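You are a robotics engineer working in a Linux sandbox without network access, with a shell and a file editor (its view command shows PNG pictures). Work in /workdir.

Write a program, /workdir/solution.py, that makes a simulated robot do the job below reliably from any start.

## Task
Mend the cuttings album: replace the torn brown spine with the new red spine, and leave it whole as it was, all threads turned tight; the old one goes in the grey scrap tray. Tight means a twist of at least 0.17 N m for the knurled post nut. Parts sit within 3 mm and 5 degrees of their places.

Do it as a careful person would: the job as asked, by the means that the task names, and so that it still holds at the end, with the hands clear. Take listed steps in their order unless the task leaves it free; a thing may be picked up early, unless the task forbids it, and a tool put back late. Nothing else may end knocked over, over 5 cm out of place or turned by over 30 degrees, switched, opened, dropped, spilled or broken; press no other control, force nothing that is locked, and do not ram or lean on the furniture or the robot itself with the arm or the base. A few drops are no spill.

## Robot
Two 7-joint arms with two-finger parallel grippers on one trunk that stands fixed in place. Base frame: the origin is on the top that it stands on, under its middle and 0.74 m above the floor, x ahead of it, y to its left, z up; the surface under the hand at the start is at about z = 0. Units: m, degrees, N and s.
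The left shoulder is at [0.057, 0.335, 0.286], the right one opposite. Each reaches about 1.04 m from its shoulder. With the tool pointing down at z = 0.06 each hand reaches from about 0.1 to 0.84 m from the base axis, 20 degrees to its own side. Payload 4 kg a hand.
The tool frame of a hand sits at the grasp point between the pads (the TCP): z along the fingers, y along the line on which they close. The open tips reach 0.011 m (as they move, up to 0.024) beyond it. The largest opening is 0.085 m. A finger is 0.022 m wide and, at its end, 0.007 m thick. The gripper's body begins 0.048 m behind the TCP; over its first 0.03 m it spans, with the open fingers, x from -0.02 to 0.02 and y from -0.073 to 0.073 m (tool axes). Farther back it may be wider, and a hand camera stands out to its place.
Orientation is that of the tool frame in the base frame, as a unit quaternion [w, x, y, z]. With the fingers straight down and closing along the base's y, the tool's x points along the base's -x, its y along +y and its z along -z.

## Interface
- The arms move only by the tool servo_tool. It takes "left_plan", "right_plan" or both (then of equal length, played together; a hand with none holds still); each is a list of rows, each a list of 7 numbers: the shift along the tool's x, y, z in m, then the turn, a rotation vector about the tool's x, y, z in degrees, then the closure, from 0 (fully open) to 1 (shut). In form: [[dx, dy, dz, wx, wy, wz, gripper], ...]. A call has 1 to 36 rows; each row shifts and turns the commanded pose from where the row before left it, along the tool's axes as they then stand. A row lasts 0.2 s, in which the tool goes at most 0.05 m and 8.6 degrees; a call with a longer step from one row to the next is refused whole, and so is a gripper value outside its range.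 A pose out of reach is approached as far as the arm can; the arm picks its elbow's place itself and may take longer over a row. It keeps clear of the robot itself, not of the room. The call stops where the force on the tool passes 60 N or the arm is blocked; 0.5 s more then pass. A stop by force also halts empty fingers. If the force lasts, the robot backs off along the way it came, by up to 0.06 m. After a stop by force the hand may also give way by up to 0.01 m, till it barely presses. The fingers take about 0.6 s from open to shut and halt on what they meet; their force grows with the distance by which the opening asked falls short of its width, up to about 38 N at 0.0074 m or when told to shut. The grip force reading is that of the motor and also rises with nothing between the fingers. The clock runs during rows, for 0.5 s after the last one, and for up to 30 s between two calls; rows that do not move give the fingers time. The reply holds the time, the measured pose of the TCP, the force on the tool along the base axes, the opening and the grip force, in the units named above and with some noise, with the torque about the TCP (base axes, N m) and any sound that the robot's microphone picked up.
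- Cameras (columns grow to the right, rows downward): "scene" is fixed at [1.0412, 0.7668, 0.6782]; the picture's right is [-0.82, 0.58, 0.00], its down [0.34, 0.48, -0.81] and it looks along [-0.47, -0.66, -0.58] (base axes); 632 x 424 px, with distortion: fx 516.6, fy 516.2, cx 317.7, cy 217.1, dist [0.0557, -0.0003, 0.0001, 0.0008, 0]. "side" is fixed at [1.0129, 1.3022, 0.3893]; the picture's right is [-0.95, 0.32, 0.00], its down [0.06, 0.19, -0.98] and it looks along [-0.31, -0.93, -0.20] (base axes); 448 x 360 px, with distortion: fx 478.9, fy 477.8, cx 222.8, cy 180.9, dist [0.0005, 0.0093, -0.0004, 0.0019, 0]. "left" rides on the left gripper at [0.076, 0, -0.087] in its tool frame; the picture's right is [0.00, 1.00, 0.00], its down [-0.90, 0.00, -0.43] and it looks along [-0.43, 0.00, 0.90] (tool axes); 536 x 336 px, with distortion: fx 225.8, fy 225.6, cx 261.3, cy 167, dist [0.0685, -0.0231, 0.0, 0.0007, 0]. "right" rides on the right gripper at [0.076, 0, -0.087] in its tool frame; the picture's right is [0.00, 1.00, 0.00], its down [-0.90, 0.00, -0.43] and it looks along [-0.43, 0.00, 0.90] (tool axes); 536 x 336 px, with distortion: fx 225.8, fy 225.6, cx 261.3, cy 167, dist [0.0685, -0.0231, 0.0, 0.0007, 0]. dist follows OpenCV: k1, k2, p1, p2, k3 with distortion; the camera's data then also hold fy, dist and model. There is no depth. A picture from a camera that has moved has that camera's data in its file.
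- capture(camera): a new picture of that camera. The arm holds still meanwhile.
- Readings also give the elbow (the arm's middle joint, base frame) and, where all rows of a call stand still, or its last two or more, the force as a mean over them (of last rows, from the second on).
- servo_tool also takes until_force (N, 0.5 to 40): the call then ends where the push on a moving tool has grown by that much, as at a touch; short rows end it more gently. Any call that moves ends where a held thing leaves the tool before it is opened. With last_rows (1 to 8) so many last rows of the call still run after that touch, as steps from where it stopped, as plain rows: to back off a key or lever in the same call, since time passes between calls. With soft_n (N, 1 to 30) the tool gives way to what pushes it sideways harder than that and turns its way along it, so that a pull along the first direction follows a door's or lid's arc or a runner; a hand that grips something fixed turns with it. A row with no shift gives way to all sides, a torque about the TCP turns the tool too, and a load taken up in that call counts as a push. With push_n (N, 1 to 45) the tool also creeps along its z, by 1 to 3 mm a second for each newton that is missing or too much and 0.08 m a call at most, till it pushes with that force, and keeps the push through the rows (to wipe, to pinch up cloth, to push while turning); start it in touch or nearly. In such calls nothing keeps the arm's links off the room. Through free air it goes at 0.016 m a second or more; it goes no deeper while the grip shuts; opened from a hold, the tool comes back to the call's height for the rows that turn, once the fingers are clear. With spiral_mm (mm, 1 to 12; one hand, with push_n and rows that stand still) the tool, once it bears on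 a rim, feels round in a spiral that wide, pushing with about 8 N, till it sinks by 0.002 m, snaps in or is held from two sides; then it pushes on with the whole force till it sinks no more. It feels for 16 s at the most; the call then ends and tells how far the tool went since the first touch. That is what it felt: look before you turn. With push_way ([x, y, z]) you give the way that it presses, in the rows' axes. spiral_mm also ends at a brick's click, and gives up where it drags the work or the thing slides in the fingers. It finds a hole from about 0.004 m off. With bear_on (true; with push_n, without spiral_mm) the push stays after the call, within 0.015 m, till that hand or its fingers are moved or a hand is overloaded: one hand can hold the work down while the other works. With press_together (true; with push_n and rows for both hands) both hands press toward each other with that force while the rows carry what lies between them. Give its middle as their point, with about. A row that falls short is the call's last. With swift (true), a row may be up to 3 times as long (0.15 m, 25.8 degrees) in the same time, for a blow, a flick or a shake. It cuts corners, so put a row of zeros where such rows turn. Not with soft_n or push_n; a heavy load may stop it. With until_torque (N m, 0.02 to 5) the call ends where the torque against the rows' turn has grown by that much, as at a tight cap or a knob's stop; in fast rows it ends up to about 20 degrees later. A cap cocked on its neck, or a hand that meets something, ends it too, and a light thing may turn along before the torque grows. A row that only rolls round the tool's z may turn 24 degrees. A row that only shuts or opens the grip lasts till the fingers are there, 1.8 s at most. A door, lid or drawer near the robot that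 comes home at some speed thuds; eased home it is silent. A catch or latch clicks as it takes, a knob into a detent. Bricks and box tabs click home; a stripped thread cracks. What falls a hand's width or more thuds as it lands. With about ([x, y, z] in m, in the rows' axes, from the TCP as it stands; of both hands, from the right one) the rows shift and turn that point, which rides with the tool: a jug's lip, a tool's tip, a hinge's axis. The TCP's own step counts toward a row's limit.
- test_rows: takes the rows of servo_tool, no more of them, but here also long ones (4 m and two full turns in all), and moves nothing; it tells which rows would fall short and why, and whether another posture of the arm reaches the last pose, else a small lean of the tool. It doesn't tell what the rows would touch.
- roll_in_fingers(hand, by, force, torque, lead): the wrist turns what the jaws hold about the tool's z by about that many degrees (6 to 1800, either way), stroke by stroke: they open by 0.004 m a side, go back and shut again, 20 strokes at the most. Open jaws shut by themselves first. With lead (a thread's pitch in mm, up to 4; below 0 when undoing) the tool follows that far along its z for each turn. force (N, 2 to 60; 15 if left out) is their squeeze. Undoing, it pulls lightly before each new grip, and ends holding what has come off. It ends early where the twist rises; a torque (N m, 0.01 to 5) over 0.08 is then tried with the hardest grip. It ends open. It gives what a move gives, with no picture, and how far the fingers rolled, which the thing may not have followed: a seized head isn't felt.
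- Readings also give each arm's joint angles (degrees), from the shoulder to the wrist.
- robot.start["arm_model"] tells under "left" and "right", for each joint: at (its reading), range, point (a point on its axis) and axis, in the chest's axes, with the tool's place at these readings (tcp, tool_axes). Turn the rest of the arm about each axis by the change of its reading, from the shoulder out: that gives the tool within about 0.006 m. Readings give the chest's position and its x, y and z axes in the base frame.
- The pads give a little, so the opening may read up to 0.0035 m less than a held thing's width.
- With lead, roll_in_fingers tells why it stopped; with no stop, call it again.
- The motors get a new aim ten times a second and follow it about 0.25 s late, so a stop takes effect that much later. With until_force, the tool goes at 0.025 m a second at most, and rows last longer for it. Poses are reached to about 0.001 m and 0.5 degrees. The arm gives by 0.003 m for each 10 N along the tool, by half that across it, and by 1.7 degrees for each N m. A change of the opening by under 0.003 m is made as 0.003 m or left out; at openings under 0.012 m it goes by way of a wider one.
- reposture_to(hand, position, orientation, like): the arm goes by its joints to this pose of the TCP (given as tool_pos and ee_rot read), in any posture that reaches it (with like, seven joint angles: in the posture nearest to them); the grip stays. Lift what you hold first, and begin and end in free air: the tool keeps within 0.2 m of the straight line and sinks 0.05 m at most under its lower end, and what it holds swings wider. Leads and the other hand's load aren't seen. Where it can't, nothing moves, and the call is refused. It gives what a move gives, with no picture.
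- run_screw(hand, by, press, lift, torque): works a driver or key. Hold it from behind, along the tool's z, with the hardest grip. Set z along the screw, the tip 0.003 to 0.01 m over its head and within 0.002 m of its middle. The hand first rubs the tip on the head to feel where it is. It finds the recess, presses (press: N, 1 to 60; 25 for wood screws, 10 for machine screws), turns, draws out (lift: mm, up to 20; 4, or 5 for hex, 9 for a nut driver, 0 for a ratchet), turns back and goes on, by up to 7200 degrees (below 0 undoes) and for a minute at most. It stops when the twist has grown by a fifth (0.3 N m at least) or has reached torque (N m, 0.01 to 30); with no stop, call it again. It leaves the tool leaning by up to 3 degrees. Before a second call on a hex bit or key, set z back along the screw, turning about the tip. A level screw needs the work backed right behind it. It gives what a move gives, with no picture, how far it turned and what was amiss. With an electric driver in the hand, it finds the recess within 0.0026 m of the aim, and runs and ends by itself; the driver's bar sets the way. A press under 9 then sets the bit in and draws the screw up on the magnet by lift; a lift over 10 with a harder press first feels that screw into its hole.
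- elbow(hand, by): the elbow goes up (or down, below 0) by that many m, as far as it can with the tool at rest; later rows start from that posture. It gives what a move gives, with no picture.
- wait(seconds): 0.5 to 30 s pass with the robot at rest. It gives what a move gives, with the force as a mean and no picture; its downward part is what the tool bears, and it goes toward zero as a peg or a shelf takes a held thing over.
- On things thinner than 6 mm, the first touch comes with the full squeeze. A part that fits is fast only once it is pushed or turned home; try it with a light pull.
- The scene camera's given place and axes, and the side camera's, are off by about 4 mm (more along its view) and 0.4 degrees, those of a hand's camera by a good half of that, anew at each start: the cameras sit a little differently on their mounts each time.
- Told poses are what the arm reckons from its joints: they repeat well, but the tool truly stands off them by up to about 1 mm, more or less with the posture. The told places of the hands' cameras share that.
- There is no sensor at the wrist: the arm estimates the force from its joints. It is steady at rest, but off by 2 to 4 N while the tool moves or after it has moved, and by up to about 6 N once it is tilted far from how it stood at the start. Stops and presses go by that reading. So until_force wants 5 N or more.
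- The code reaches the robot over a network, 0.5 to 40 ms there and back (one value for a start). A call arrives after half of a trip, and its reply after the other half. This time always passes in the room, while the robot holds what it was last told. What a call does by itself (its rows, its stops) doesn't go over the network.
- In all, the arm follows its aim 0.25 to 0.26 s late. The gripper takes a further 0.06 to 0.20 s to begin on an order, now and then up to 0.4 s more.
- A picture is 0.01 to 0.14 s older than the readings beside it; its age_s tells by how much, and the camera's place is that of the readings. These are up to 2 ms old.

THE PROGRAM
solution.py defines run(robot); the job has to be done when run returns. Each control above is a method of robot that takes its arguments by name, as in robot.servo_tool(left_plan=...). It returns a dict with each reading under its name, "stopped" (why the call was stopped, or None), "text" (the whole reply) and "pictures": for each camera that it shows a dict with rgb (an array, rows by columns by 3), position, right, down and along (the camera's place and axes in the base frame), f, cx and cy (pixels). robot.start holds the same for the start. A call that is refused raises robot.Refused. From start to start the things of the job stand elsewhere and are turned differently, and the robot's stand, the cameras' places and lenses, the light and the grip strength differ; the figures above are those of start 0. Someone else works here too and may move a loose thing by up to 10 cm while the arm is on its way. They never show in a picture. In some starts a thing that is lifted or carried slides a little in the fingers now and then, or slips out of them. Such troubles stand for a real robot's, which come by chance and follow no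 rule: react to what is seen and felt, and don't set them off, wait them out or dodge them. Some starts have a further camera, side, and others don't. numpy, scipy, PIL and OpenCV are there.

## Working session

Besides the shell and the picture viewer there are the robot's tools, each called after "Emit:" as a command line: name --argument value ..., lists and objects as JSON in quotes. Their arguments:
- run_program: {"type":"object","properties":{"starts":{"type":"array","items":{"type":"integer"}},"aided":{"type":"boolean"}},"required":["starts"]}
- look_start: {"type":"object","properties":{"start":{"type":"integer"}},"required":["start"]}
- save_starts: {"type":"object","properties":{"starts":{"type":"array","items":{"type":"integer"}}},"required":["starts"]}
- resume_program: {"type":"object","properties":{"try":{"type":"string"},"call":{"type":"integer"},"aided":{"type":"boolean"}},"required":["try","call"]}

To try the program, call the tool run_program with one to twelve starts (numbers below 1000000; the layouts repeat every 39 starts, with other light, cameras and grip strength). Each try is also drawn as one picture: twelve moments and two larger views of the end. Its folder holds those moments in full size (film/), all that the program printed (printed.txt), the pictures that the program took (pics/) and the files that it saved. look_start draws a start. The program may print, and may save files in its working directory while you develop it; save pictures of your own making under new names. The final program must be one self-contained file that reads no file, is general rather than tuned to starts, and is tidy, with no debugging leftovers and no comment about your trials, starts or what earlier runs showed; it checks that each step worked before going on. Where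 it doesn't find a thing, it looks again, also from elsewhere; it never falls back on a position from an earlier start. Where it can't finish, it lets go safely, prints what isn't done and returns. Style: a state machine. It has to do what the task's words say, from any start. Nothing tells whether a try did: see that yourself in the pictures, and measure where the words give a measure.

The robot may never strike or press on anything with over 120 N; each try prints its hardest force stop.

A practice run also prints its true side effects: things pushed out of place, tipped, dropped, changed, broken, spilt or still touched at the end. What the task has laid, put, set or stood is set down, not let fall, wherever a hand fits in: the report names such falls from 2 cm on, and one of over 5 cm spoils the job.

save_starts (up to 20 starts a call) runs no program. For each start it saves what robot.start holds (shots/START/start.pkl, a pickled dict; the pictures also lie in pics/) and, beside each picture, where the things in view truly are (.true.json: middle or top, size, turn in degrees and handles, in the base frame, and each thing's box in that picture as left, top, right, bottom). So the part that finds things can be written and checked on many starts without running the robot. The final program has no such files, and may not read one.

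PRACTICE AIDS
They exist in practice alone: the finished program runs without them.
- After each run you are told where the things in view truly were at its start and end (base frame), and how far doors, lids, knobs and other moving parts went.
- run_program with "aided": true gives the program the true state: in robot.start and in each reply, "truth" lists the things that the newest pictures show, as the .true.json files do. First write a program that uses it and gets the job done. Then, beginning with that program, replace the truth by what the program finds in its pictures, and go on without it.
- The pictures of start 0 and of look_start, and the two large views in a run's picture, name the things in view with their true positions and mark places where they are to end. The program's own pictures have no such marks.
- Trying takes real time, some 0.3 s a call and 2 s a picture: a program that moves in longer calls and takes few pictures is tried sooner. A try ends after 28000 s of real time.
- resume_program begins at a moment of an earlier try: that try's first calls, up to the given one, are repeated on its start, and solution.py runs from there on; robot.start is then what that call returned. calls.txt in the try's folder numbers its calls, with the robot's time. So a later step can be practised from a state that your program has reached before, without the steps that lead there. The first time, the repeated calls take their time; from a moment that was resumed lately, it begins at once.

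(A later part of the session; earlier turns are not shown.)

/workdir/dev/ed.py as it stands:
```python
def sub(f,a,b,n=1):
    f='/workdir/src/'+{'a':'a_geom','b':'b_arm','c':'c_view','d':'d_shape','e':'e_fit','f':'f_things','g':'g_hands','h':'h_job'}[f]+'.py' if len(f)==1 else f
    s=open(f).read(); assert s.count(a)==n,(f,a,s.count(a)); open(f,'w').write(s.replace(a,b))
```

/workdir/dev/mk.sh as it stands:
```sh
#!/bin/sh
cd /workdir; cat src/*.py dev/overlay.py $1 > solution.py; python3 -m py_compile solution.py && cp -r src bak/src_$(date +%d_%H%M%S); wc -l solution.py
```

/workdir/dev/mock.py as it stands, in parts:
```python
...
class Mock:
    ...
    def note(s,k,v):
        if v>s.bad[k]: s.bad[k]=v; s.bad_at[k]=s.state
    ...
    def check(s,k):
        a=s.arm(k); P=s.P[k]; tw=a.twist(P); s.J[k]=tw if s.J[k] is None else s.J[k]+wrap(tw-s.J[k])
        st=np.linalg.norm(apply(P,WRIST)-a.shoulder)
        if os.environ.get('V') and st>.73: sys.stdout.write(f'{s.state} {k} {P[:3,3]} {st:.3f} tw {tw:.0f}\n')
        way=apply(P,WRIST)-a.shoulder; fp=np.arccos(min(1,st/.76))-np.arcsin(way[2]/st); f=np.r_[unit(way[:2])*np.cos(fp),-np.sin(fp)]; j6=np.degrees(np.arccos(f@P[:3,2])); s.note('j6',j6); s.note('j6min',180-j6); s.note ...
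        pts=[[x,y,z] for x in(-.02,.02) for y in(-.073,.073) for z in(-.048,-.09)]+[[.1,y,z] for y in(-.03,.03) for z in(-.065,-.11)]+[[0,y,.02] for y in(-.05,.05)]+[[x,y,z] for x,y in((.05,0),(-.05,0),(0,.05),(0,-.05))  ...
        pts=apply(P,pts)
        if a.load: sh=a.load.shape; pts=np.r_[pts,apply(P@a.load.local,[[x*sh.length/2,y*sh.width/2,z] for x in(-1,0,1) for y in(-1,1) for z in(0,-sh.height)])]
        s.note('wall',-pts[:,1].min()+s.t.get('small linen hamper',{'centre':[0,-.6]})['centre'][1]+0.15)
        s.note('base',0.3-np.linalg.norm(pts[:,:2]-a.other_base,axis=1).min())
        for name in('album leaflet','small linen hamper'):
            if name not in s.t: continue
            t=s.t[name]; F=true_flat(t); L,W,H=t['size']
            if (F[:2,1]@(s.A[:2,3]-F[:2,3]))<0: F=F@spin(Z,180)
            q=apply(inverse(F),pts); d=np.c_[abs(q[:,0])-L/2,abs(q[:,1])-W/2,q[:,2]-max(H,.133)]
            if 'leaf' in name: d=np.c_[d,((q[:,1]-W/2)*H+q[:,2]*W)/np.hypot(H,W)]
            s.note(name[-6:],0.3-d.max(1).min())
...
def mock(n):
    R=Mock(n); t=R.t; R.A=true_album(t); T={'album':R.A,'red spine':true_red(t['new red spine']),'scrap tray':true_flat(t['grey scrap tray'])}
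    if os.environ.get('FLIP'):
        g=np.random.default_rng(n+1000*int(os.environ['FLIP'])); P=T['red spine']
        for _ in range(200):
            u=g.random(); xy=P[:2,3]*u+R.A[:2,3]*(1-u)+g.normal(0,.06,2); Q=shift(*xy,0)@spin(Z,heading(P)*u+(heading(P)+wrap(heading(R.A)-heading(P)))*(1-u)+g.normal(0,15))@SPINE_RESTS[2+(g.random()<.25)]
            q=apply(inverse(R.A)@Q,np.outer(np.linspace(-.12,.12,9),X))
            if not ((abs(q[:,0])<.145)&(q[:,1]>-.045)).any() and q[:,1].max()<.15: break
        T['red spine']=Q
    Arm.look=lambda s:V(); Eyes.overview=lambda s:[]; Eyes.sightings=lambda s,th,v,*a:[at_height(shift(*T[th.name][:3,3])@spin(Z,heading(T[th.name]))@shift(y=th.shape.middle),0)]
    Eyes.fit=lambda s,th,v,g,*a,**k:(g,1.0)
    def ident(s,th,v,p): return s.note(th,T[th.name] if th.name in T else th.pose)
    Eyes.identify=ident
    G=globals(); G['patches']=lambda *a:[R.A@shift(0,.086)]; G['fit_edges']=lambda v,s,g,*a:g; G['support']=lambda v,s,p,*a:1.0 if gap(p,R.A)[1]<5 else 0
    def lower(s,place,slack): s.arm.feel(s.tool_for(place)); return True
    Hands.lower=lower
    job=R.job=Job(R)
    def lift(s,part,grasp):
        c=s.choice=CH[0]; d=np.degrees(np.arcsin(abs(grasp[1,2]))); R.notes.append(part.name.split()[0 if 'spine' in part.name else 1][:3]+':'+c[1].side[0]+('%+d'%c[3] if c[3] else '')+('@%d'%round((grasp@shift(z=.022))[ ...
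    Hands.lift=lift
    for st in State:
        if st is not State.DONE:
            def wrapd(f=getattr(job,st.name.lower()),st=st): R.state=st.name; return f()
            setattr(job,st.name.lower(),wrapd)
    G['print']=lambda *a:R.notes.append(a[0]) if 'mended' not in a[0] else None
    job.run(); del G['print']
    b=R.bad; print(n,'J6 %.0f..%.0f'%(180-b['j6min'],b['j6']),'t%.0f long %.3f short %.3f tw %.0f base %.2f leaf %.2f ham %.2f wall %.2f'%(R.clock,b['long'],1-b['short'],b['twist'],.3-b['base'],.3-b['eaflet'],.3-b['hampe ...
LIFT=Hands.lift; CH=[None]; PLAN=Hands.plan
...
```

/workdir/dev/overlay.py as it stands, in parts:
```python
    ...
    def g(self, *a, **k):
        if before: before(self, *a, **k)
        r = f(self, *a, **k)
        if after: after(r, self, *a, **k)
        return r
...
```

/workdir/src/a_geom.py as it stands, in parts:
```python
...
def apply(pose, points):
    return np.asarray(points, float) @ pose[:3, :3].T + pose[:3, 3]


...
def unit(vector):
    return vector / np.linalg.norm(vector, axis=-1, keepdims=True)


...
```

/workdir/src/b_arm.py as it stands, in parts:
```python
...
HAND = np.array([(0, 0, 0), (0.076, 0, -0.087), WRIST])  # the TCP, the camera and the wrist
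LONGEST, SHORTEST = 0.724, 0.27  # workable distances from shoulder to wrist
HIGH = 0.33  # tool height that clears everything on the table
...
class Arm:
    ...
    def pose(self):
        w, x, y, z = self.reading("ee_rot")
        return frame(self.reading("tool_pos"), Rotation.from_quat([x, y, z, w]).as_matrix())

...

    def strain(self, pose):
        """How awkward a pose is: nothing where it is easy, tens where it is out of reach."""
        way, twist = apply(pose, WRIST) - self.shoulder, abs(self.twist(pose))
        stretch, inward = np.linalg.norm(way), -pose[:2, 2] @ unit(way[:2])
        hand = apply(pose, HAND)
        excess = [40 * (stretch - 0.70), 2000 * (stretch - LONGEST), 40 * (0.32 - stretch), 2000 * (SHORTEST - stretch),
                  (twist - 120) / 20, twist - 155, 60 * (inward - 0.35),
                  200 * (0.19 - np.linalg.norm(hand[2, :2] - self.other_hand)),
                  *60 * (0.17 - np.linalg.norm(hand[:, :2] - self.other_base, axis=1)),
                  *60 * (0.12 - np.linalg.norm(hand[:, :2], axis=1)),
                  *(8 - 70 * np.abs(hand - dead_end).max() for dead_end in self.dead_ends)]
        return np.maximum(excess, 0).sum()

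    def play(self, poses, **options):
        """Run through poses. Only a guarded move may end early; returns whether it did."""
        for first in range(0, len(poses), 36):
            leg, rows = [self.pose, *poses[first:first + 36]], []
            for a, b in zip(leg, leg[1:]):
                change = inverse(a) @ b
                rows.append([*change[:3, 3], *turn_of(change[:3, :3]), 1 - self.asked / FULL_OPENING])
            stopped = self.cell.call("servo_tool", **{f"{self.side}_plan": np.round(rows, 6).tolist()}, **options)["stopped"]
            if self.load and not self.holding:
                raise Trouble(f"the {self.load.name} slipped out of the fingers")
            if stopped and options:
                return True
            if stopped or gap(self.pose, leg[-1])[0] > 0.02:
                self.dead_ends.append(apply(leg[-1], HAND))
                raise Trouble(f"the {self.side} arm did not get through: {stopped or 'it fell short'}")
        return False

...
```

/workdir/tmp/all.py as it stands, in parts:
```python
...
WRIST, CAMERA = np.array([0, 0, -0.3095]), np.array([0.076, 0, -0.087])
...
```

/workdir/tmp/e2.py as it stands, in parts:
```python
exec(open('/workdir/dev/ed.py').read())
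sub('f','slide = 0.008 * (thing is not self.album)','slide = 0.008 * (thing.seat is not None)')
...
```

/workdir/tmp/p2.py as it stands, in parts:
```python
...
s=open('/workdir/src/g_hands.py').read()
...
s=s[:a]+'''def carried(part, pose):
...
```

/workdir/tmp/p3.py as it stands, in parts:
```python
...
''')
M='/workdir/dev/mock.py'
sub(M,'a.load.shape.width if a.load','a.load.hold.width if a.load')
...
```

```bash
cd /workdir && python3 - <<'E'
exec(open('/workdir/dev/ed.py').read())
sub('/workdir/dev/mock.py',"SPINE_RESTS[2+(g.random()<.25)]","SPINE_RESTS[g.choice([2,2,3,4])]")
sub('/workdir/dev/mock.py',"        s.note('base',","        s.note('other',0.3-np.linalg.norm(apply(P,WRIST)[:2]-apply(s.P['left' if k=='right' else 'right'],WRIST)[:2])); s.note('base',")
sub('/workdir/dev/mock.py',"'J6 %.0f..%.0f'%(180-b['j6min'],b['j6']),","'J6 %.0f..%.0f oth %.2f'%(180-b['j6min'],b['j6'],.3-b['other']),")
sub('/workdir/dev/mock.py',"or (k=='short' and","or (k=='other' and b[k]>.13) or (k=='short' and")
E
(python3 dev/mock.py > tmp/m0.txt 2>&1 &  FLIP=1 python3 dev/mock.py > tmp/m1.txt 2>&1; wait); cut -c1-220 tmp/m0.txt; cut -d' ' -f1-5,8-12,15-18 tmp/m1.txt | head -0; grep -c . tmp/m1.txt; awk '{print $1,$3,$5,$8,$10,$12,$16,$18, $(NF-2),$(NF-1),$NF}' tmp/m1.txt
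```

```text
0 J6 49..102 oth 0.21 t862 long 0.724 short 0.430 tw 115 base 0.30 leaf 0.14 ham 0.06 wall 0.17 nut:l nut:l bar:l str:l bro:l+6 red:l str:l bar:l nut:l nut:l 
1 J6 46..95 oth 0.30 t868 long 0.710 short 0.430 tw 160 base 0.30 leaf 0.11 ham 0.04 wall 0.21 nut:l nut:l bar:l str:l bro:r red:l str:l bar:l nut:l nut:l 
2 J6 25..102 oth 0.19 t907 long 0.724 short 0.430 tw 174 base 0.30 leaf 0.09 ham 0.04 wall 0.14 nut:l nut:l bar:l str:l bro:r red:ld18 red:l str:l bar:l nut:l nut:l {'twist': 'SURVEY'}
3 J6 41..102 oth 0.27 t918 long 0.724 short 0.347 tw 115 base 0.29 leaf 0.06 ham 0.07 wall 0.20 REPOSTURE nut:l nut:r bar:r str:r bro:r red:ld11 red:r str:r bar:r nut:r nut:r 
4 J6 23..102 oth 0.19 t907 long 0.724 short 0.427 tw 131 base 0.30 leaf 0.05 ham 0.03 wall 0.17 nut:l nut:l bar:l str:l bro:r red:ld18 red:l str:l bar:l nut:l nut:l 
5 J6 42..102 oth 0.25 t859 long 0.724 short 0.380 tw 146 base 0.30 leaf 0.06 ham 0.09 wall 0.12 nut:l nut:l bar:l str:l bro:l red:l str:l bar:l nut:l nut:l 
6 J6 41..102 oth 0.23 t876 long 0.724 short 0.367 tw 146 base 0.30 leaf 0.05 ham 0.07 wall 0.17 nut:l nut:l bar:l str:l bro:r red:l str:l bar:l nut:l nut:l 
7 J6 45..92 oth 0.29 t872 long 0.650 short 0.430 tw 161 base 0.30 leaf 0.08 ham 0.09 wall 0.25 nut:l nut:l bar:l str:l bro:r red:l str:l bar:l nut:l nut:l {'twist': 'SURVEY'}
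8 J6 48..97 oth 0.30 t877 long 0.724 short 0.430 tw 166 base 0.30 leaf 0.12 ham 0.07 wall 0.24 nut:l nut:l bar:l str:l bro:r red:l str:l bar:l nut:l nut:l {'twist': 'SURVEY'}
9 J6 24..102 oth 0.21 t905 long 0.724 short 0.427 tw 115 base 0.30 leaf 0.09 ham 0.04 wall 0.17 nut:l nut:l bar:l str:l bro:r red:ld18 red:l str:l bar:l nut:l nut:l 
10 J6 44..98 oth 0.22 t862 long 0.724 short 0.403 tw 146 base 0.30 leaf 0.05 ham 0.06 wall 0.17 nut:l nut:l bar:l str:l bro:l red:l str:l bar:l nut:l nut:l 
11 J6 35..102 oth 0.30 t937 long 0.724 short 0.430 tw 121 base 0.30 leaf 0.17 ham 0.06 wall 0.25 nut:l nut:r bar:l str:l bro:r-12 red:ld18 red:l str:l bar:l nut:l nut:r 
12 J6 46..102 oth 0.21 t866 long 0.724 short 0.430 tw 161 base 0.30 leaf 0.10 ham 0.06 wall 0.17 nut:l nut:l bar:l str:l bro:l+6 red:l str:l bar:l nut:l nut:l {'twist': 'SURVEY'}
13 J6 46..99 oth 0.30 t876 long 0.724 short 0.430 tw 152 base 0.30 leaf 0.09 ham 0.07 wall 0.24 nut:l nut:l bar:l str:l bro:r red:l str:l bar:l nut:l nut:l 
14 J6 30..102 oth 0.25 t917 long 0.724 short 0.414 tw 119 base 0.30 leaf 0.08 ham 0.05 wall 0.21 nut:l nut:r bar:r str:r bro:r red:ld20 red:l str:l bar:l nut:l nut:r 
15 J6 45..90 oth 0.23 t877 long 0.638 short 0.430 tw 119 base 0.30 leaf 0.07 ham 0.06 wall 0.20 nut:l nut:l bar:l str:l bro:r red:l str:l bar:l nut:l nut:l 
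16 J6 27..102 oth 0.30 t905 long 0.724 short 0.430 tw 115 base 0.30 leaf 0.11 ham 0.06 wall 0.17 nut:l nut:l bar:l str:l bro:r red:ld18 red:l str:l bar:l nut:l nut:l 
17 J6 29..98 oth 0.29 t902 long 0.688 short 0.430 tw 115 base 0.30 leaf 0.07 ham 0.30 wall 0.30 nut:l nut:l bar:l str:l bro:r red:ld18 red:l str:l bar:l nut:l nut:l 
18 J6 30..102 oth 0.30 t927 long 0.724 short 0.431 tw 119 base 0.30 leaf 0.16 ham 0.06 wall 0.24 nut:l nut:r bar:r str:r bro:r red:ld18 red:r str:r bar:r nut:r nut:r 
19 J6 41..99 oth 0.22 t860 long 0.713 short 0.343 tw 115 base 0.27 leaf 0.03 ham 0.08 wall 0.12 nut:l nut:l bar:l str:l bro:l red:l str:l bar:l nut:l nut:l 
20 J6 47..96 oth 0.28 t870 long 0.722 short 0.430 tw 151 base 0.30 leaf 0.13 ham 0.07 wall 0.20 nut:l nut:l bar:l str:l bro:r red:l str:l bar:l nut:l nut:l 
21 J6 38..96 oth 0.30 t871 long 0.722 short 0.419 tw 160 base 0.30 leaf 0.05 ham 0.06 wall 0.23 nut:l nut:l bar:l str:l bro:r red:l str:l bar:l nut:l nut:l {'twist': 'SURVEY'}
22 J6 44..107 oth 0.29 t888 long 0.724 short 0.313 tw 128 base 0.07 leaf 0.04 ham 0.30 wall 0.30 nut:r nut:r bar:r str:r bro:l-6 red:r-6@2 str:r bar:r nut:r nut:r 
23 J6 18..102 oth 0.27 t930 long 0.724 short 0.328 tw 124 base 0.30 leaf 0.03 ham 0.30 wall 0.20 nut:r nut:r bar:r str:r bro:r red:ld20 red:r str:r bar:r nut:r nut:r 
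24 J6 46..102 oth 0.24 t860 long 0.724 short 0.430 tw 150 base 0.30 leaf 0.09 ham 0.06 wall 0.17 nut:l nut:l bar:l str:l bro:l+6 red:l str:l bar:l nut:l nut:l 
25 J6 39..102 oth 0.29 t882 long 0.724 short 0.313 tw 125 base 0.09 leaf 0.05 ham 0.30 wall 0.30 REPOSTURE nut:r nut:r bar:r str:r bro:l red:r str:r bar:r nut:r nut:r 
26 J6 51..102 oth 0.22 t861 long 0.724 short 0.431 tw 151 base 0.30 leaf 0.09 ham 0.08 wall 0.17 nut:l nut:l bar:l str:l bro:l red:l str:l bar:l nut:l nut:l 
27 J6 45..103 oth 0.23 t872 long 0.724 short 0.430 tw 120 base 0.30 leaf 0.07 ham 0.08 wall 0.17 nut:l nut:l bar:l str:l bro:r red:l str:l bar:l nut:l nut:l 
28 J6 46..102 oth 0.20 t861 long 0.724 short 0.430 tw 115 base 0.30 leaf 0.09 ham 0.05 wall 0.17 nut:l nut:l bar:l str:l bro:l red:l str:l bar:l nut:l nut:l 
29 J6 23..90 oth 0.25 t906 long 0.631 short 0.377 tw 115 base 0.30 leaf 0.07 ham 0.03 wall 0.19 nut:l nut:l bar:l str:l bro:r red:ld18 red:l str:l bar:l nut:l nut:l 
30 J6 47..102 oth 0.30 t890 long 0.724 short 0.430 tw 123 base 0.30 leaf 0.05 ham 0.30 wall 0.25 nut:l nut:r bar:r str:r bro:r red:l+6 str:r bar:r nut:r nut:r 
31 J6 31..102 oth 0.27 t921 long 0.724 short 0.426 tw 115 base 0.30 leaf 0.09 ham 0.05 wall 0.21 nut:l nut:r bar:r str:r bro:r red:ld20 red:r str:r bar:r nut:r nut:r 
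32 J6 46..103 oth 0.30 t899 long 0.724 short 0.428 tw 117 base 0.30 leaf 0.10 ham 0.04 wall 0.23 nut:l nut:r bar:l str:l bro:r-6 red:l str:l bar:l nut:l nut:r 
33 J6 23..92 oth 0.27 t899 long 0.664 short 0.395 tw 166 base 0.30 leaf 0.11 ham 0.04 wall 0.21 nut:l nut:l bar:l str:l bro:r red:ld20 red:l str:l bar:l nut:l nut:l {'twist': 'SURVEY'}
34 J6 31..99 oth 0.30 t899 long 0.719 short 0.430 tw 120 base 0.30 leaf 0.10 ham 0.07 wall 0.22 nut:l nut:l bar:l str:l bro:r red:ld20 red:l str:l bar:l nut:l nut:l 
35 J6 40..90 oth 0.23 t878 long 0.635 short 0.424 tw 115 base 0.30 leaf 0.05 ham 0.04 wall 0.20 nut:l nut:l bar:l str:l bro:r red:l str:l bar:l nut:l nut:l 
36 J6 22..98 oth 0.28 t881 long 0.720 short 0.295 tw 115 base 0.30 leaf 0.10 ham 0.30 wall 0.30 nut:l nut:l bar:l str:l bro:r red:l str:l bar:l nut:l nut:l 
37 J6 48..102 oth 0.30 t890 long 0.724 short 0.430 tw 167 base 0.30 leaf 0.12 ham 0.08 wall 0.22 nut:l nut:r bar:r str:r bro:r red:l str:l bar:l nut:l nut:r {'twist': 'SURVEY'}
38 J6 45..102 oth 0.29 t888 long 0.724 short 0.412 tw 169 base 0.30 leaf 0.09 ham 0.05 wall 0.23 nut:l nut:r bar:r str:r bro:r red:l str:l bar:l nut:l nut:r {'twist': 'SURVEY'}
39
0 46..102 0.21 0.724 0.427 135 0.14 0.06 bar:l nut:l nut:l
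1 44..98 0.30 0.708 0.402 160 0.11 0.04 bar:r nut:r nut:r
2 1..102 0.19 0.724 0.391 174 0.09 0.04 nut:l {'twist': 'SURVEY'}
3 46..102 0.24 0.724 0.430 136 0.06 0.07 bar:r nut:r nut:r
4 46..102 0.19 0.724 0.401 136 0.05 0.03 bar:l nut:l nut:l
5 27..102 0.25 0.724 0.380 146 0.06 0.09 bar:r nut:l nut:l
6 41..113 0.23 0.724 0.367 146 0.05 0.07 bar:r nut:r nut:r
7 13..102 0.25 0.724 0.430 161 0.08 0.09 nut:r {'twist': 'SURVEY'}
8 48..102 0.30 0.724 0.430 166 0.11 0.07 nut:l {'twist': 'SURVEY'}
9 15..102 0.21 0.724 0.414 135 0.09 0.04 bar:r nut:l nut:l
10 44..98 0.22 0.724 0.377 146 0.05 0.06 bar:l nut:l nut:l
11 45..102 0.30 0.724 0.430 132 0.15 0.06 bar:l nut:l nut:r
12 49..113 0.21 0.724 0.430 161 0.10 0.06 nut:l {'twist': 'SURVEY'}
13 24..102 0.26 0.732 0.430 152 0.03 0.07 nut:l {'long': 'FIT_SPINE'}
14 39..102 0.20 0.724 0.414 143 0.08 0.05 bar:l nut:l nut:r
15 45..90 0.23 0.638 0.410 134 0.07 0.06 bar:l nut:l nut:l
16 47..106 0.26 0.724 0.430 135 0.11 0.06 bar:l nut:l nut:l
17 2..102 0.22 0.724 0.430 134 0.07 0.30 bar:l nut:l nut:l
18 40..102 0.20 0.724 0.431 144 0.16 0.06 bar:r nut:r nut:r
19 29..102 0.22 0.724 0.343 129 0.03 0.08 bar:r nut:l nut:l
20 37..98 0.22 0.724 0.430 151 0.15 0.07 bar:r nut:r nut:r
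21 25..96 0.22 0.722 0.289 160 0.05 0.06 nut:l {'twist': 'SURVEY'}
22 34..107 0.23 0.724 0.313 149 0.04 0.30 bar:r nut:r nut:r
23 34..102 0.23 0.724 0.430 151 0.12 0.30 bar:r nut:r nut:r
24 46..102 0.24 0.724 0.430 150 0.09 0.06 bar:l nut:l nut:l
25 39..111 0.27 0.724 0.313 125 0.05 0.30 nut:r {'base': 'FIT_SPINE'}
26 35..102 0.22 0.724 0.431 151 0.09 0.08 bar:l nut:l nut:l
27 43..103 0.23 0.724 0.387 140 0.07 0.08 bar:l nut:l nut:l
28 48..102 0.20 0.724 0.430 134 0.09 0.05 bar:l nut:l nut:l
29 31..92 0.25 0.648 0.373 139 0.07 0.03 bar:r nut:r nut:r
30 47..102 0.30 0.724 0.430 128 0.09 0.30 bar:r nut:r nut:r
31 28..102 0.19 0.724 0.430 137 0.09 0.05 bar:l nut:l nut:r
32 46..103 0.23 0.724 0.428 136 0.10 0.04 bar:l nut:l nut:r
33 2..98 0.27 0.705 0.372 166 0.11 0.04 nut:r {'twist': 'SURVEY'}
34 49..113 0.20 0.724 0.430 115 0.10 0.07 bar:l nut:l nut:l
35 43..93 0.23 0.724 0.389 140 0.05 0.04 bar:r nut:r nut:r
36 6..102 0.28 0.724 0.391 126 0.15 0.30 bar:l nut:l nut:l
37 43..102 0.30 0.724 0.430 167 0.12 0.08 nut:r {'twist': 'SURVEY'}
38 45..101 0.30 0.724 0.412 169 0.08 0.05 nut:r {'twist': 'SURVEY'}
```

```bash
cd /workdir && python3 - <<'E'
exec(open('/workdir/dev/ed.py').read())
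s=open('/workdir/src/b_arm.py').read()
a=s.index('    def strain(self'); b=s.index('    def play(self')
s=s[:a]+'''    def strain(self, pose):
        """How awkward a pose is: nothing where it is easy, tens where it is out of reach."""
        hand, twist = apply(pose, HAND), abs(self.twist(pose))
        way = hand[2] - self.shoulder
        stretch = np.linalg.norm(way)
        dip = np.arccos(min(1.0, stretch / STRAIGHT)) - np.arcsin(way[2] / stretch)  # of the forearm
        bend = np.degrees(np.arccos(np.r_[unit(way[:2]) * np.cos(dip), -np.sin(dip)] @ pose[:3, 2]))  # of the wrist
        excess = [40 * (stretch - 0.70), 2000 * (stretch - LONGEST), 40 * (0.32 - stretch), 2000 * (SHORTEST - stretch),
                  (twist - 120) / 20, twist - 155, bend - 104, (20 - bend) / 3,
                  200 * (0.19 - np.linalg.norm(hand[2, :2] - self.other_hand)),
                  *60 * (0.17 - np.linalg.norm(hand[:, :2] - self.other_base, axis=1)),
                  *60 * (0.12 - np.linalg.norm(hand[:, :2], axis=1)),
                  *(8 - 70 * np.abs(hand - dead_end).max() for dead_end in self.dead_ends)]
        return np.maximum(excess, 0).sum()

'''+s[b:]
open('/workdir/src/b_arm.py','w').write(s)
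sub('b','LONGEST, SHORTEST = 0.724, 0.27  # workable distances from shoulder to wrist','STRAIGHT, LONGEST, SHORTEST = 0.76, 0.724, 0.27  # from shoulder to wrist: stretched out, and the workable range')
E
cp tmp/m0.txt tmp/m0_old.txt
(python3 dev/mock.py > tmp/m0.txt 2>&1 &  FLIP=1 python3 dev/mock.py > tmp/m1.txt 2>&1; wait); diff tmp/m0.txt tmp/m0_old.txt; cat > tmp/msum.sh <<'E'
awk '{split($3,j,"\\.\\."); if (j[1]<15||j[2]>108||$5<0.17||$8>0.7245||$14<0.06||$16<0.04||$0~/Trouble/) print}' $1 | cut -c1-250
E
sh tmp/msum.sh tmp/m1.txt; (FLIP=2 python3 dev/mock.py > tmp/m2.txt 2>&1 &  FLIP=3 python3 dev/mock.py > tmp/m3.txt 2>&1; wait); echo; sh tmp/msum.sh tmp/m2.txt; echo; sh tmp/msum.sh tmp/m3.txt
```

```text
2 J6 1..102 oth 0.19 t972 long 0.724 short 0.351 tw 174 base 0.30 leaf 0.09 ham 0.04 wall 0.14 nut:l nut:l bar:l str:l bro:r red:l+45@-4d45 red:l str:l bar:l nut:l nut:l {'twist': 'SURVEY'}
12 J6 49..113 oth 0.21 t933 long 0.724 short 0.430 tw 161 base 0.30 leaf 0.10 ham 0.06 wall 0.17 nut:l nut:l bar:l str:l bro:l+6 red:l+45 red:l str:l bar:l nut:l nut:l {'twist': 'SURVEY'}
13 J6 24..102 oth 0.26 t972 long 0.732 short 0.430 tw 152 base 0.22 leaf 0.03 ham 0.07 wall 0.24 nut:l nut:l bar:l str:l bro:r red:r+45d45 red:r str:r bar:l nut:l nut:l {'long': 'FIT_SPINE'}
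17 J6 2..102 oth 0.22 t967 long 0.724 short 0.391 tw 134 base 0.30 leaf 0.07 ham 0.30 wall 0.30 nut:l nut:l bar:l str:l bro:r red:l+45@-6d45 red:l str:l bar:l nut:l nut:l 
19 J6 41..110 oth 0.22 t954 long 0.713 short 0.343 tw 119 base 0.27 leaf 0.03 ham 0.08 wall 0.12 nut:l nut:l bar:l str:l bro:l red:l+45 red:l str:l bar:l nut:l nut:l 
22 J6 34..107 oth 0.23 t937 long 0.724 short 0.313 tw 149 base 0.03 leaf 0.04 ham 0.30 wall 0.30 nut:r nut:r bar:r str:r bro:l-6 red:r+45d45 str:r bar:r nut:r nut:r 
25 J6 39..122 oth 0.29 t984 long 0.724 short 0.313 tw 174 base 0.05 leaf 0.05 ham 0.30 wall 0.30 REPOSTURE nut:r nut:r bar:r str:r bro:l red:r+45@4 red:r str:r bar:r nut:r nut:r {'twist': 'FIT_SPINE'}
27 J6 43..118 oth 0.23 t941 long 0.724 short 0.387 tw 147 base 0.30 leaf 0.07 ham 0.08 wall 0.17 nut:l nut:l bar:l str:l bro:r red:l+45d45 red:l str:l bar:l nut:l nut:l 
33 J6 33..115 oth 0.25 t938 long 0.724 short 0.418 tw 166 base 0.30 leaf 0.11 ham 0.04 wall 0.21 nut:l nut:l bar:l str:l bro:r red:r+45 str:r bar:r nut:r nut:r {'twist': 'SURVEY'}
36 J6 45..111 oth 0.27 t970 long 0.724 short 0.430 tw 115 base 0.30 leaf 0.15 ham 0.30 wall 0.30 nut:l nut:l bar:l str:l bro:r red:r+45 red:l str:l bar:l nut:l nut:l 

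0 J6 49..113 oth 0.21 t912 long 0.724 short 0.430 tw 115 base 0.30 leaf 0.14 ham 0.06 wall 0.17 nut:l nut:l bar:l str:l bro:l+6 red:l+45 str:l bar:l nut:l nut:l 
6 J6 41..114 oth 0.19 t945 long 0.724 short 0.367 tw 146 base 0.30 leaf 0.05 ham 0.07 wall 0.17 nut:l nut:l bar:l str:l bro:r red:l+45 red:l str:l bar:l nut:l nut:l 
9 J6 6..102 oth 0.21 t972 long 0.724 short 0.360 tw 137 base 0.30 leaf 0.09 ham 0.04 wall 0.17 nut:l nut:l bar:l str:l bro:r red:l+45@-6d45 red:l str:l bar:l nut:l nut:l 
13 J6 47..102 oth 0.21 t963 long 0.732 short 0.430 tw 152 base 0.20 leaf 0.08 ham 0.07 wall 0.24 nut:l nut:l bar:l str:l bro:r red:r+45d45 red:r str:r bar:l nut:l nut:l {'long': 'FIT_SPINE'}
17 J6 10..102 oth 0.29 t936 long 0.724 short 0.384 tw 136 base 0.30 leaf 0.07 ham 0.30 wall 0.30 nut:l nut:l bar:l str:l bro:r red:l+45@-4 str:r bar:r nut:r nut:r 
19 J6 41..99 oth 0.22 t944 long 0.713 short 0.321 tw 137 base 0.27 leaf 0.03 ham 0.08 wall 0.12 nut:l nut:l bar:l str:l bro:l red:l+45d45 red:l str:l bar:l nut:l nut:l 
22 J6 44..120 oth 0.23 t949 long 0.724 short 0.313 tw 156 base 0.01 leaf 0.04 ham 0.30 wall 0.30 nut:r nut:r bar:r str:r bro:l-6 red:r+45@-6 str:r bar:r nut:r nut:r {'base': 'FIT_SPINE'}
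25 J6 39..102 oth 0.22 t979 long 0.724 short 0.313 tw 138 base 0.05 leaf 0.05 ham 0.30 wall 0.30 REPOSTURE nut:r nut:r bar:r str:r bro:l red:r+45d45 red:r str:r bar:r nut:r nut:r 
26 J6 46..102 oth 0.22 t945 long 0.756 short 0.431 tw 151 base 0.30 leaf 0.09 ham 0.08 wall 0.17 nut:l nut:l bar:l str:l bro:l red:l+45@-6d45 red:l str:l bar:l nut:l nut:l {'long': 'FIT_SPINE'}
27 J6 45..118 oth 0.20 t940 long 0.724 short 0.430 tw 147 base 0.30 leaf 0.07 ham 0.08 wall 0.17 nut:l nut:l bar:l str:l bro:r red:l+45 red:l str:l bar:l nut:l nut:l 

0 J6 49..113 oth 0.21 t913 long 0.724 short 0.430 tw 115 base 0.30 leaf 0.14 ham 0.06 wall 0.17 nut:l nut:l bar:l str:l bro:l+6 red:l+45 str:l bar:l nut:l nut:l 
3 J6 50..111 oth 0.20 t946 long 0.724 short 0.430 tw 115 base 0.28 leaf 0.06 ham 0.07 wall 0.20 REPOSTURE nut:l nut:r bar:r str:r bro:r red:r+45@2 str:r bar:r nut:r nut:r 
6 J6 41..114 oth 0.19 t946 long 0.724 short 0.367 tw 146 base 0.30 leaf 0.05 ham 0.07 wall 0.17 nut:l nut:l bar:l str:l bro:r red:l+45 red:l str:l bar:l nut:l nut:l 
10 J6 44..115 oth 0.21 t956 long 0.724 short 0.403 tw 146 base 0.30 leaf 0.05 ham 0.06 wall 0.17 nut:l nut:l bar:l str:l bro:l red:l+45 red:l str:l bar:l nut:l nut:l 
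12 J6 49..113 oth 0.21 t957 long 0.724 short 0.430 tw 161 base 0.30 leaf 0.10 ham 0.06 wall 0.17 nut:l nut:l bar:l str:l bro:l+6 red:l+45@4 red:l str:l bar:l nut:l nut:l {'twist': 'SURVEY'}
19 J6 41..99 oth 0.22 t947 long 0.713 short 0.321 tw 137 base 0.27 leaf 0.03 ham 0.08 wall 0.12 nut:l nut:l bar:l str:l bro:l red:l+45d45 red:l str:l bar:l nut:l nut:l 
22 J6 44..120 oth 0.29 t975 long 0.724 short 0.313 tw 154 base 0.05 leaf 0.04 ham 0.30 wall 0.30 nut:r nut:r bar:r str:r bro:l-6 red:r+45 red:r str:r bar:r nut:r nut:r 
24 J6 49..114 oth 0.24 t912 long 0.724 short 0.430 tw 150 base 0.30 leaf 0.09 ham 0.06 wall 0.17 nut:l nut:l bar:l str:l bro:l+6 red:l+45 str:l bar:l nut:l nut:l 
25 J6 39..113 oth 0.29 t972 long 0.724 short 0.313 tw 136 base 0.05 leaf 0.05 ham 0.30 wall 0.30 REPOSTURE nut:r nut:r bar:r str:r bro:l red:r+45@4d45 red:r str:r bar:r nut:r nut:r 
27 J6 45..118 oth 0.20 t942 long 0.724 short 0.430 tw 147 base 0.30 leaf 0.07 ham 0.08 wall 0.17 nut:l nut:l bar:l str:l bro:r red:l+45 red:l str:l bar:l nut:l nut:l 
36 J6 46..111 oth 0.28 t928 long 0.724 short 0.430 tw 117 base 0.30 leaf 0.15 ham 0.30 wall 0.30 nut:l nut:l bar:l str:l bro:r red:r+45 str:r bar:r nut:r nut:r 
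```

```bash
cd /workdir && python3 - <<'E'
exec(open('/workdir/dev/ed.py').read())
sub('b','''        stretch = np.linalg.norm(way)
''','''        stretch, inward = np.linalg.norm(way), -pose[:2, 2] @ unit(way[:2])
''')
sub('b','bend - 104,','bend + 25 * inward - 104,')
E
(python3 dev/mock.py > tmp/m0.txt 2>&1 &  FLIP=1 python3 dev/mock.py > tmp/m1.txt 2>&1; wait); diff tmp/m0.txt tmp/m0_old.txt;  sh tmp/msum.sh tmp/m1.txt | cut -c1-170; (FLIP=2 python3 dev/mock.py > tmp/m2.txt 2>&1 &  FLIP=3 python3 dev/mock.py > tmp/m3.txt 2>&1; wait); echo; sh tmp/msum.sh tmp/m2.txt| cut -c1-170; echo; sh tmp/msum.sh tmp/m3.txt| cut -c1-170
```

```text
2 J6 1..102 oth 0.19 t972 long 0.724 short 0.351 tw 174 base 0.30 leaf 0.09 ham 0.04 wall 0.14 nut:l nut:l bar:l str:l bro:r red:l+45@-4d45 red:l str:l bar:l nut:l nut:l 
13 J6 24..102 oth 0.26 t972 long 0.732 short 0.430 tw 152 base 0.22 leaf 0.03 ham 0.07 wall 0.24 nut:l nut:l bar:l str:l bro:r red:r+45d45 red:r str:r bar:l nut:l nut:l {
17 J6 2..102 oth 0.22 t967 long 0.724 short 0.391 tw 134 base 0.30 leaf 0.07 ham 0.30 wall 0.30 nut:l nut:l bar:l str:l bro:r red:l+45@-6d45 red:l str:l bar:l nut:l nut:l
19 J6 41..104 oth 0.20 t954 long 0.713 short 0.343 tw 119 base 0.27 leaf 0.03 ham 0.08 wall 0.12 nut:l nut:l bar:l str:l bro:l red:l+45 red:l str:l bar:l nut:l nut:l 
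22 J6 34..107 oth 0.23 t937 long 0.724 short 0.313 tw 149 base 0.03 leaf 0.04 ham 0.30 wall 0.30 nut:r nut:r bar:r str:r bro:l-6 red:r+45d45 str:r bar:r nut:r nut:r 
25 J6 36..122 oth 0.29 t990 long 0.724 short 0.295 tw 174 base 0.05 leaf 0.04 ham 0.30 wall 0.30 REPOSTURE nut:r nut:r bar:r str:r bro:l red:r+45@4 red:r str:r bar:r nut:

9 J6 6..102 oth 0.21 t972 long 0.724 short 0.360 tw 137 base 0.30 leaf 0.09 ham 0.04 wall 0.17 nut:l nut:l bar:l str:l bro:r red:l+45@-6d45 red:l str:l bar:l nut:l nut:l 
13 J6 47..102 oth 0.21 t963 long 0.732 short 0.430 tw 152 base 0.20 leaf 0.08 ham 0.07 wall 0.24 nut:l nut:l bar:l str:l bro:r red:r+45d45 red:r str:r bar:l nut:l nut:l {
17 J6 10..102 oth 0.29 t936 long 0.724 short 0.384 tw 136 base 0.30 leaf 0.07 ham 0.30 wall 0.30 nut:l nut:l bar:l str:l bro:r red:l+45@-4 str:r bar:r nut:r nut:r 
19 J6 41..99 oth 0.22 t944 long 0.713 short 0.321 tw 137 base 0.27 leaf 0.03 ham 0.08 wall 0.12 nut:l nut:l bar:l str:l bro:l red:l+45d45 red:l str:l bar:l nut:l nut:l 
22 J6 29..116 oth 0.23 t963 long 0.724 short 0.303 tw 158 base 0.01 leaf 0.04 ham 0.30 wall 0.30 nut:r nut:r bar:r str:r bro:l-6 red:r+45@-6 str:r bar:r nut:r nut:r {'bas
25 J6 39..102 oth 0.22 t979 long 0.724 short 0.313 tw 138 base 0.05 leaf 0.05 ham 0.30 wall 0.30 REPOSTURE nut:r nut:r bar:r str:r bro:l red:r+45d45 red:r str:r bar:r nut
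26 J6 46..102 oth 0.22 t945 long 0.756 short 0.431 tw 151 base 0.30 leaf 0.09 ham 0.08 wall 0.17 nut:l nut:l bar:l str:l bro:l red:l+45@-6d45 red:l str:l bar:l nut:l nut:

12 J6 49..111 oth 0.21 t944 long 0.724 short 0.430 tw 161 base 0.30 leaf 0.10 ham 0.06 wall 0.17 nut:l nut:l bar:l str:l bro:l+6 red:l+45@4 red:l str:l bar:l nut:l nut:l 
19 J6 41..99 oth 0.22 t947 long 0.713 short 0.321 tw 137 base 0.27 leaf 0.03 ham 0.08 wall 0.12 nut:l nut:l bar:l str:l bro:l red:l+45d45 red:l str:l bar:l nut:l nut:l 
22 J6 21..116 oth 0.29 t987 long 0.724 short 0.303 tw 162 base 0.05 leaf 0.04 ham 0.30 wall 0.30 nut:r nut:r bar:r str:r bro:l-6 red:r+45 red:r str:r bar:r nut:r nut:r {'
25 J6 39..102 oth 0.29 t973 long 0.724 short 0.313 tw 138 base 0.05 leaf 0.04 ham 0.30 wall 0.30 REPOSTURE nut:r nut:r bar:r str:r bro:l red:r+45@6d45 red:r str:r bar:r n
```

```bash
cd /workdir && sh dev/mk.sh dev/flip.py
```

```text
1553 solution.py
```

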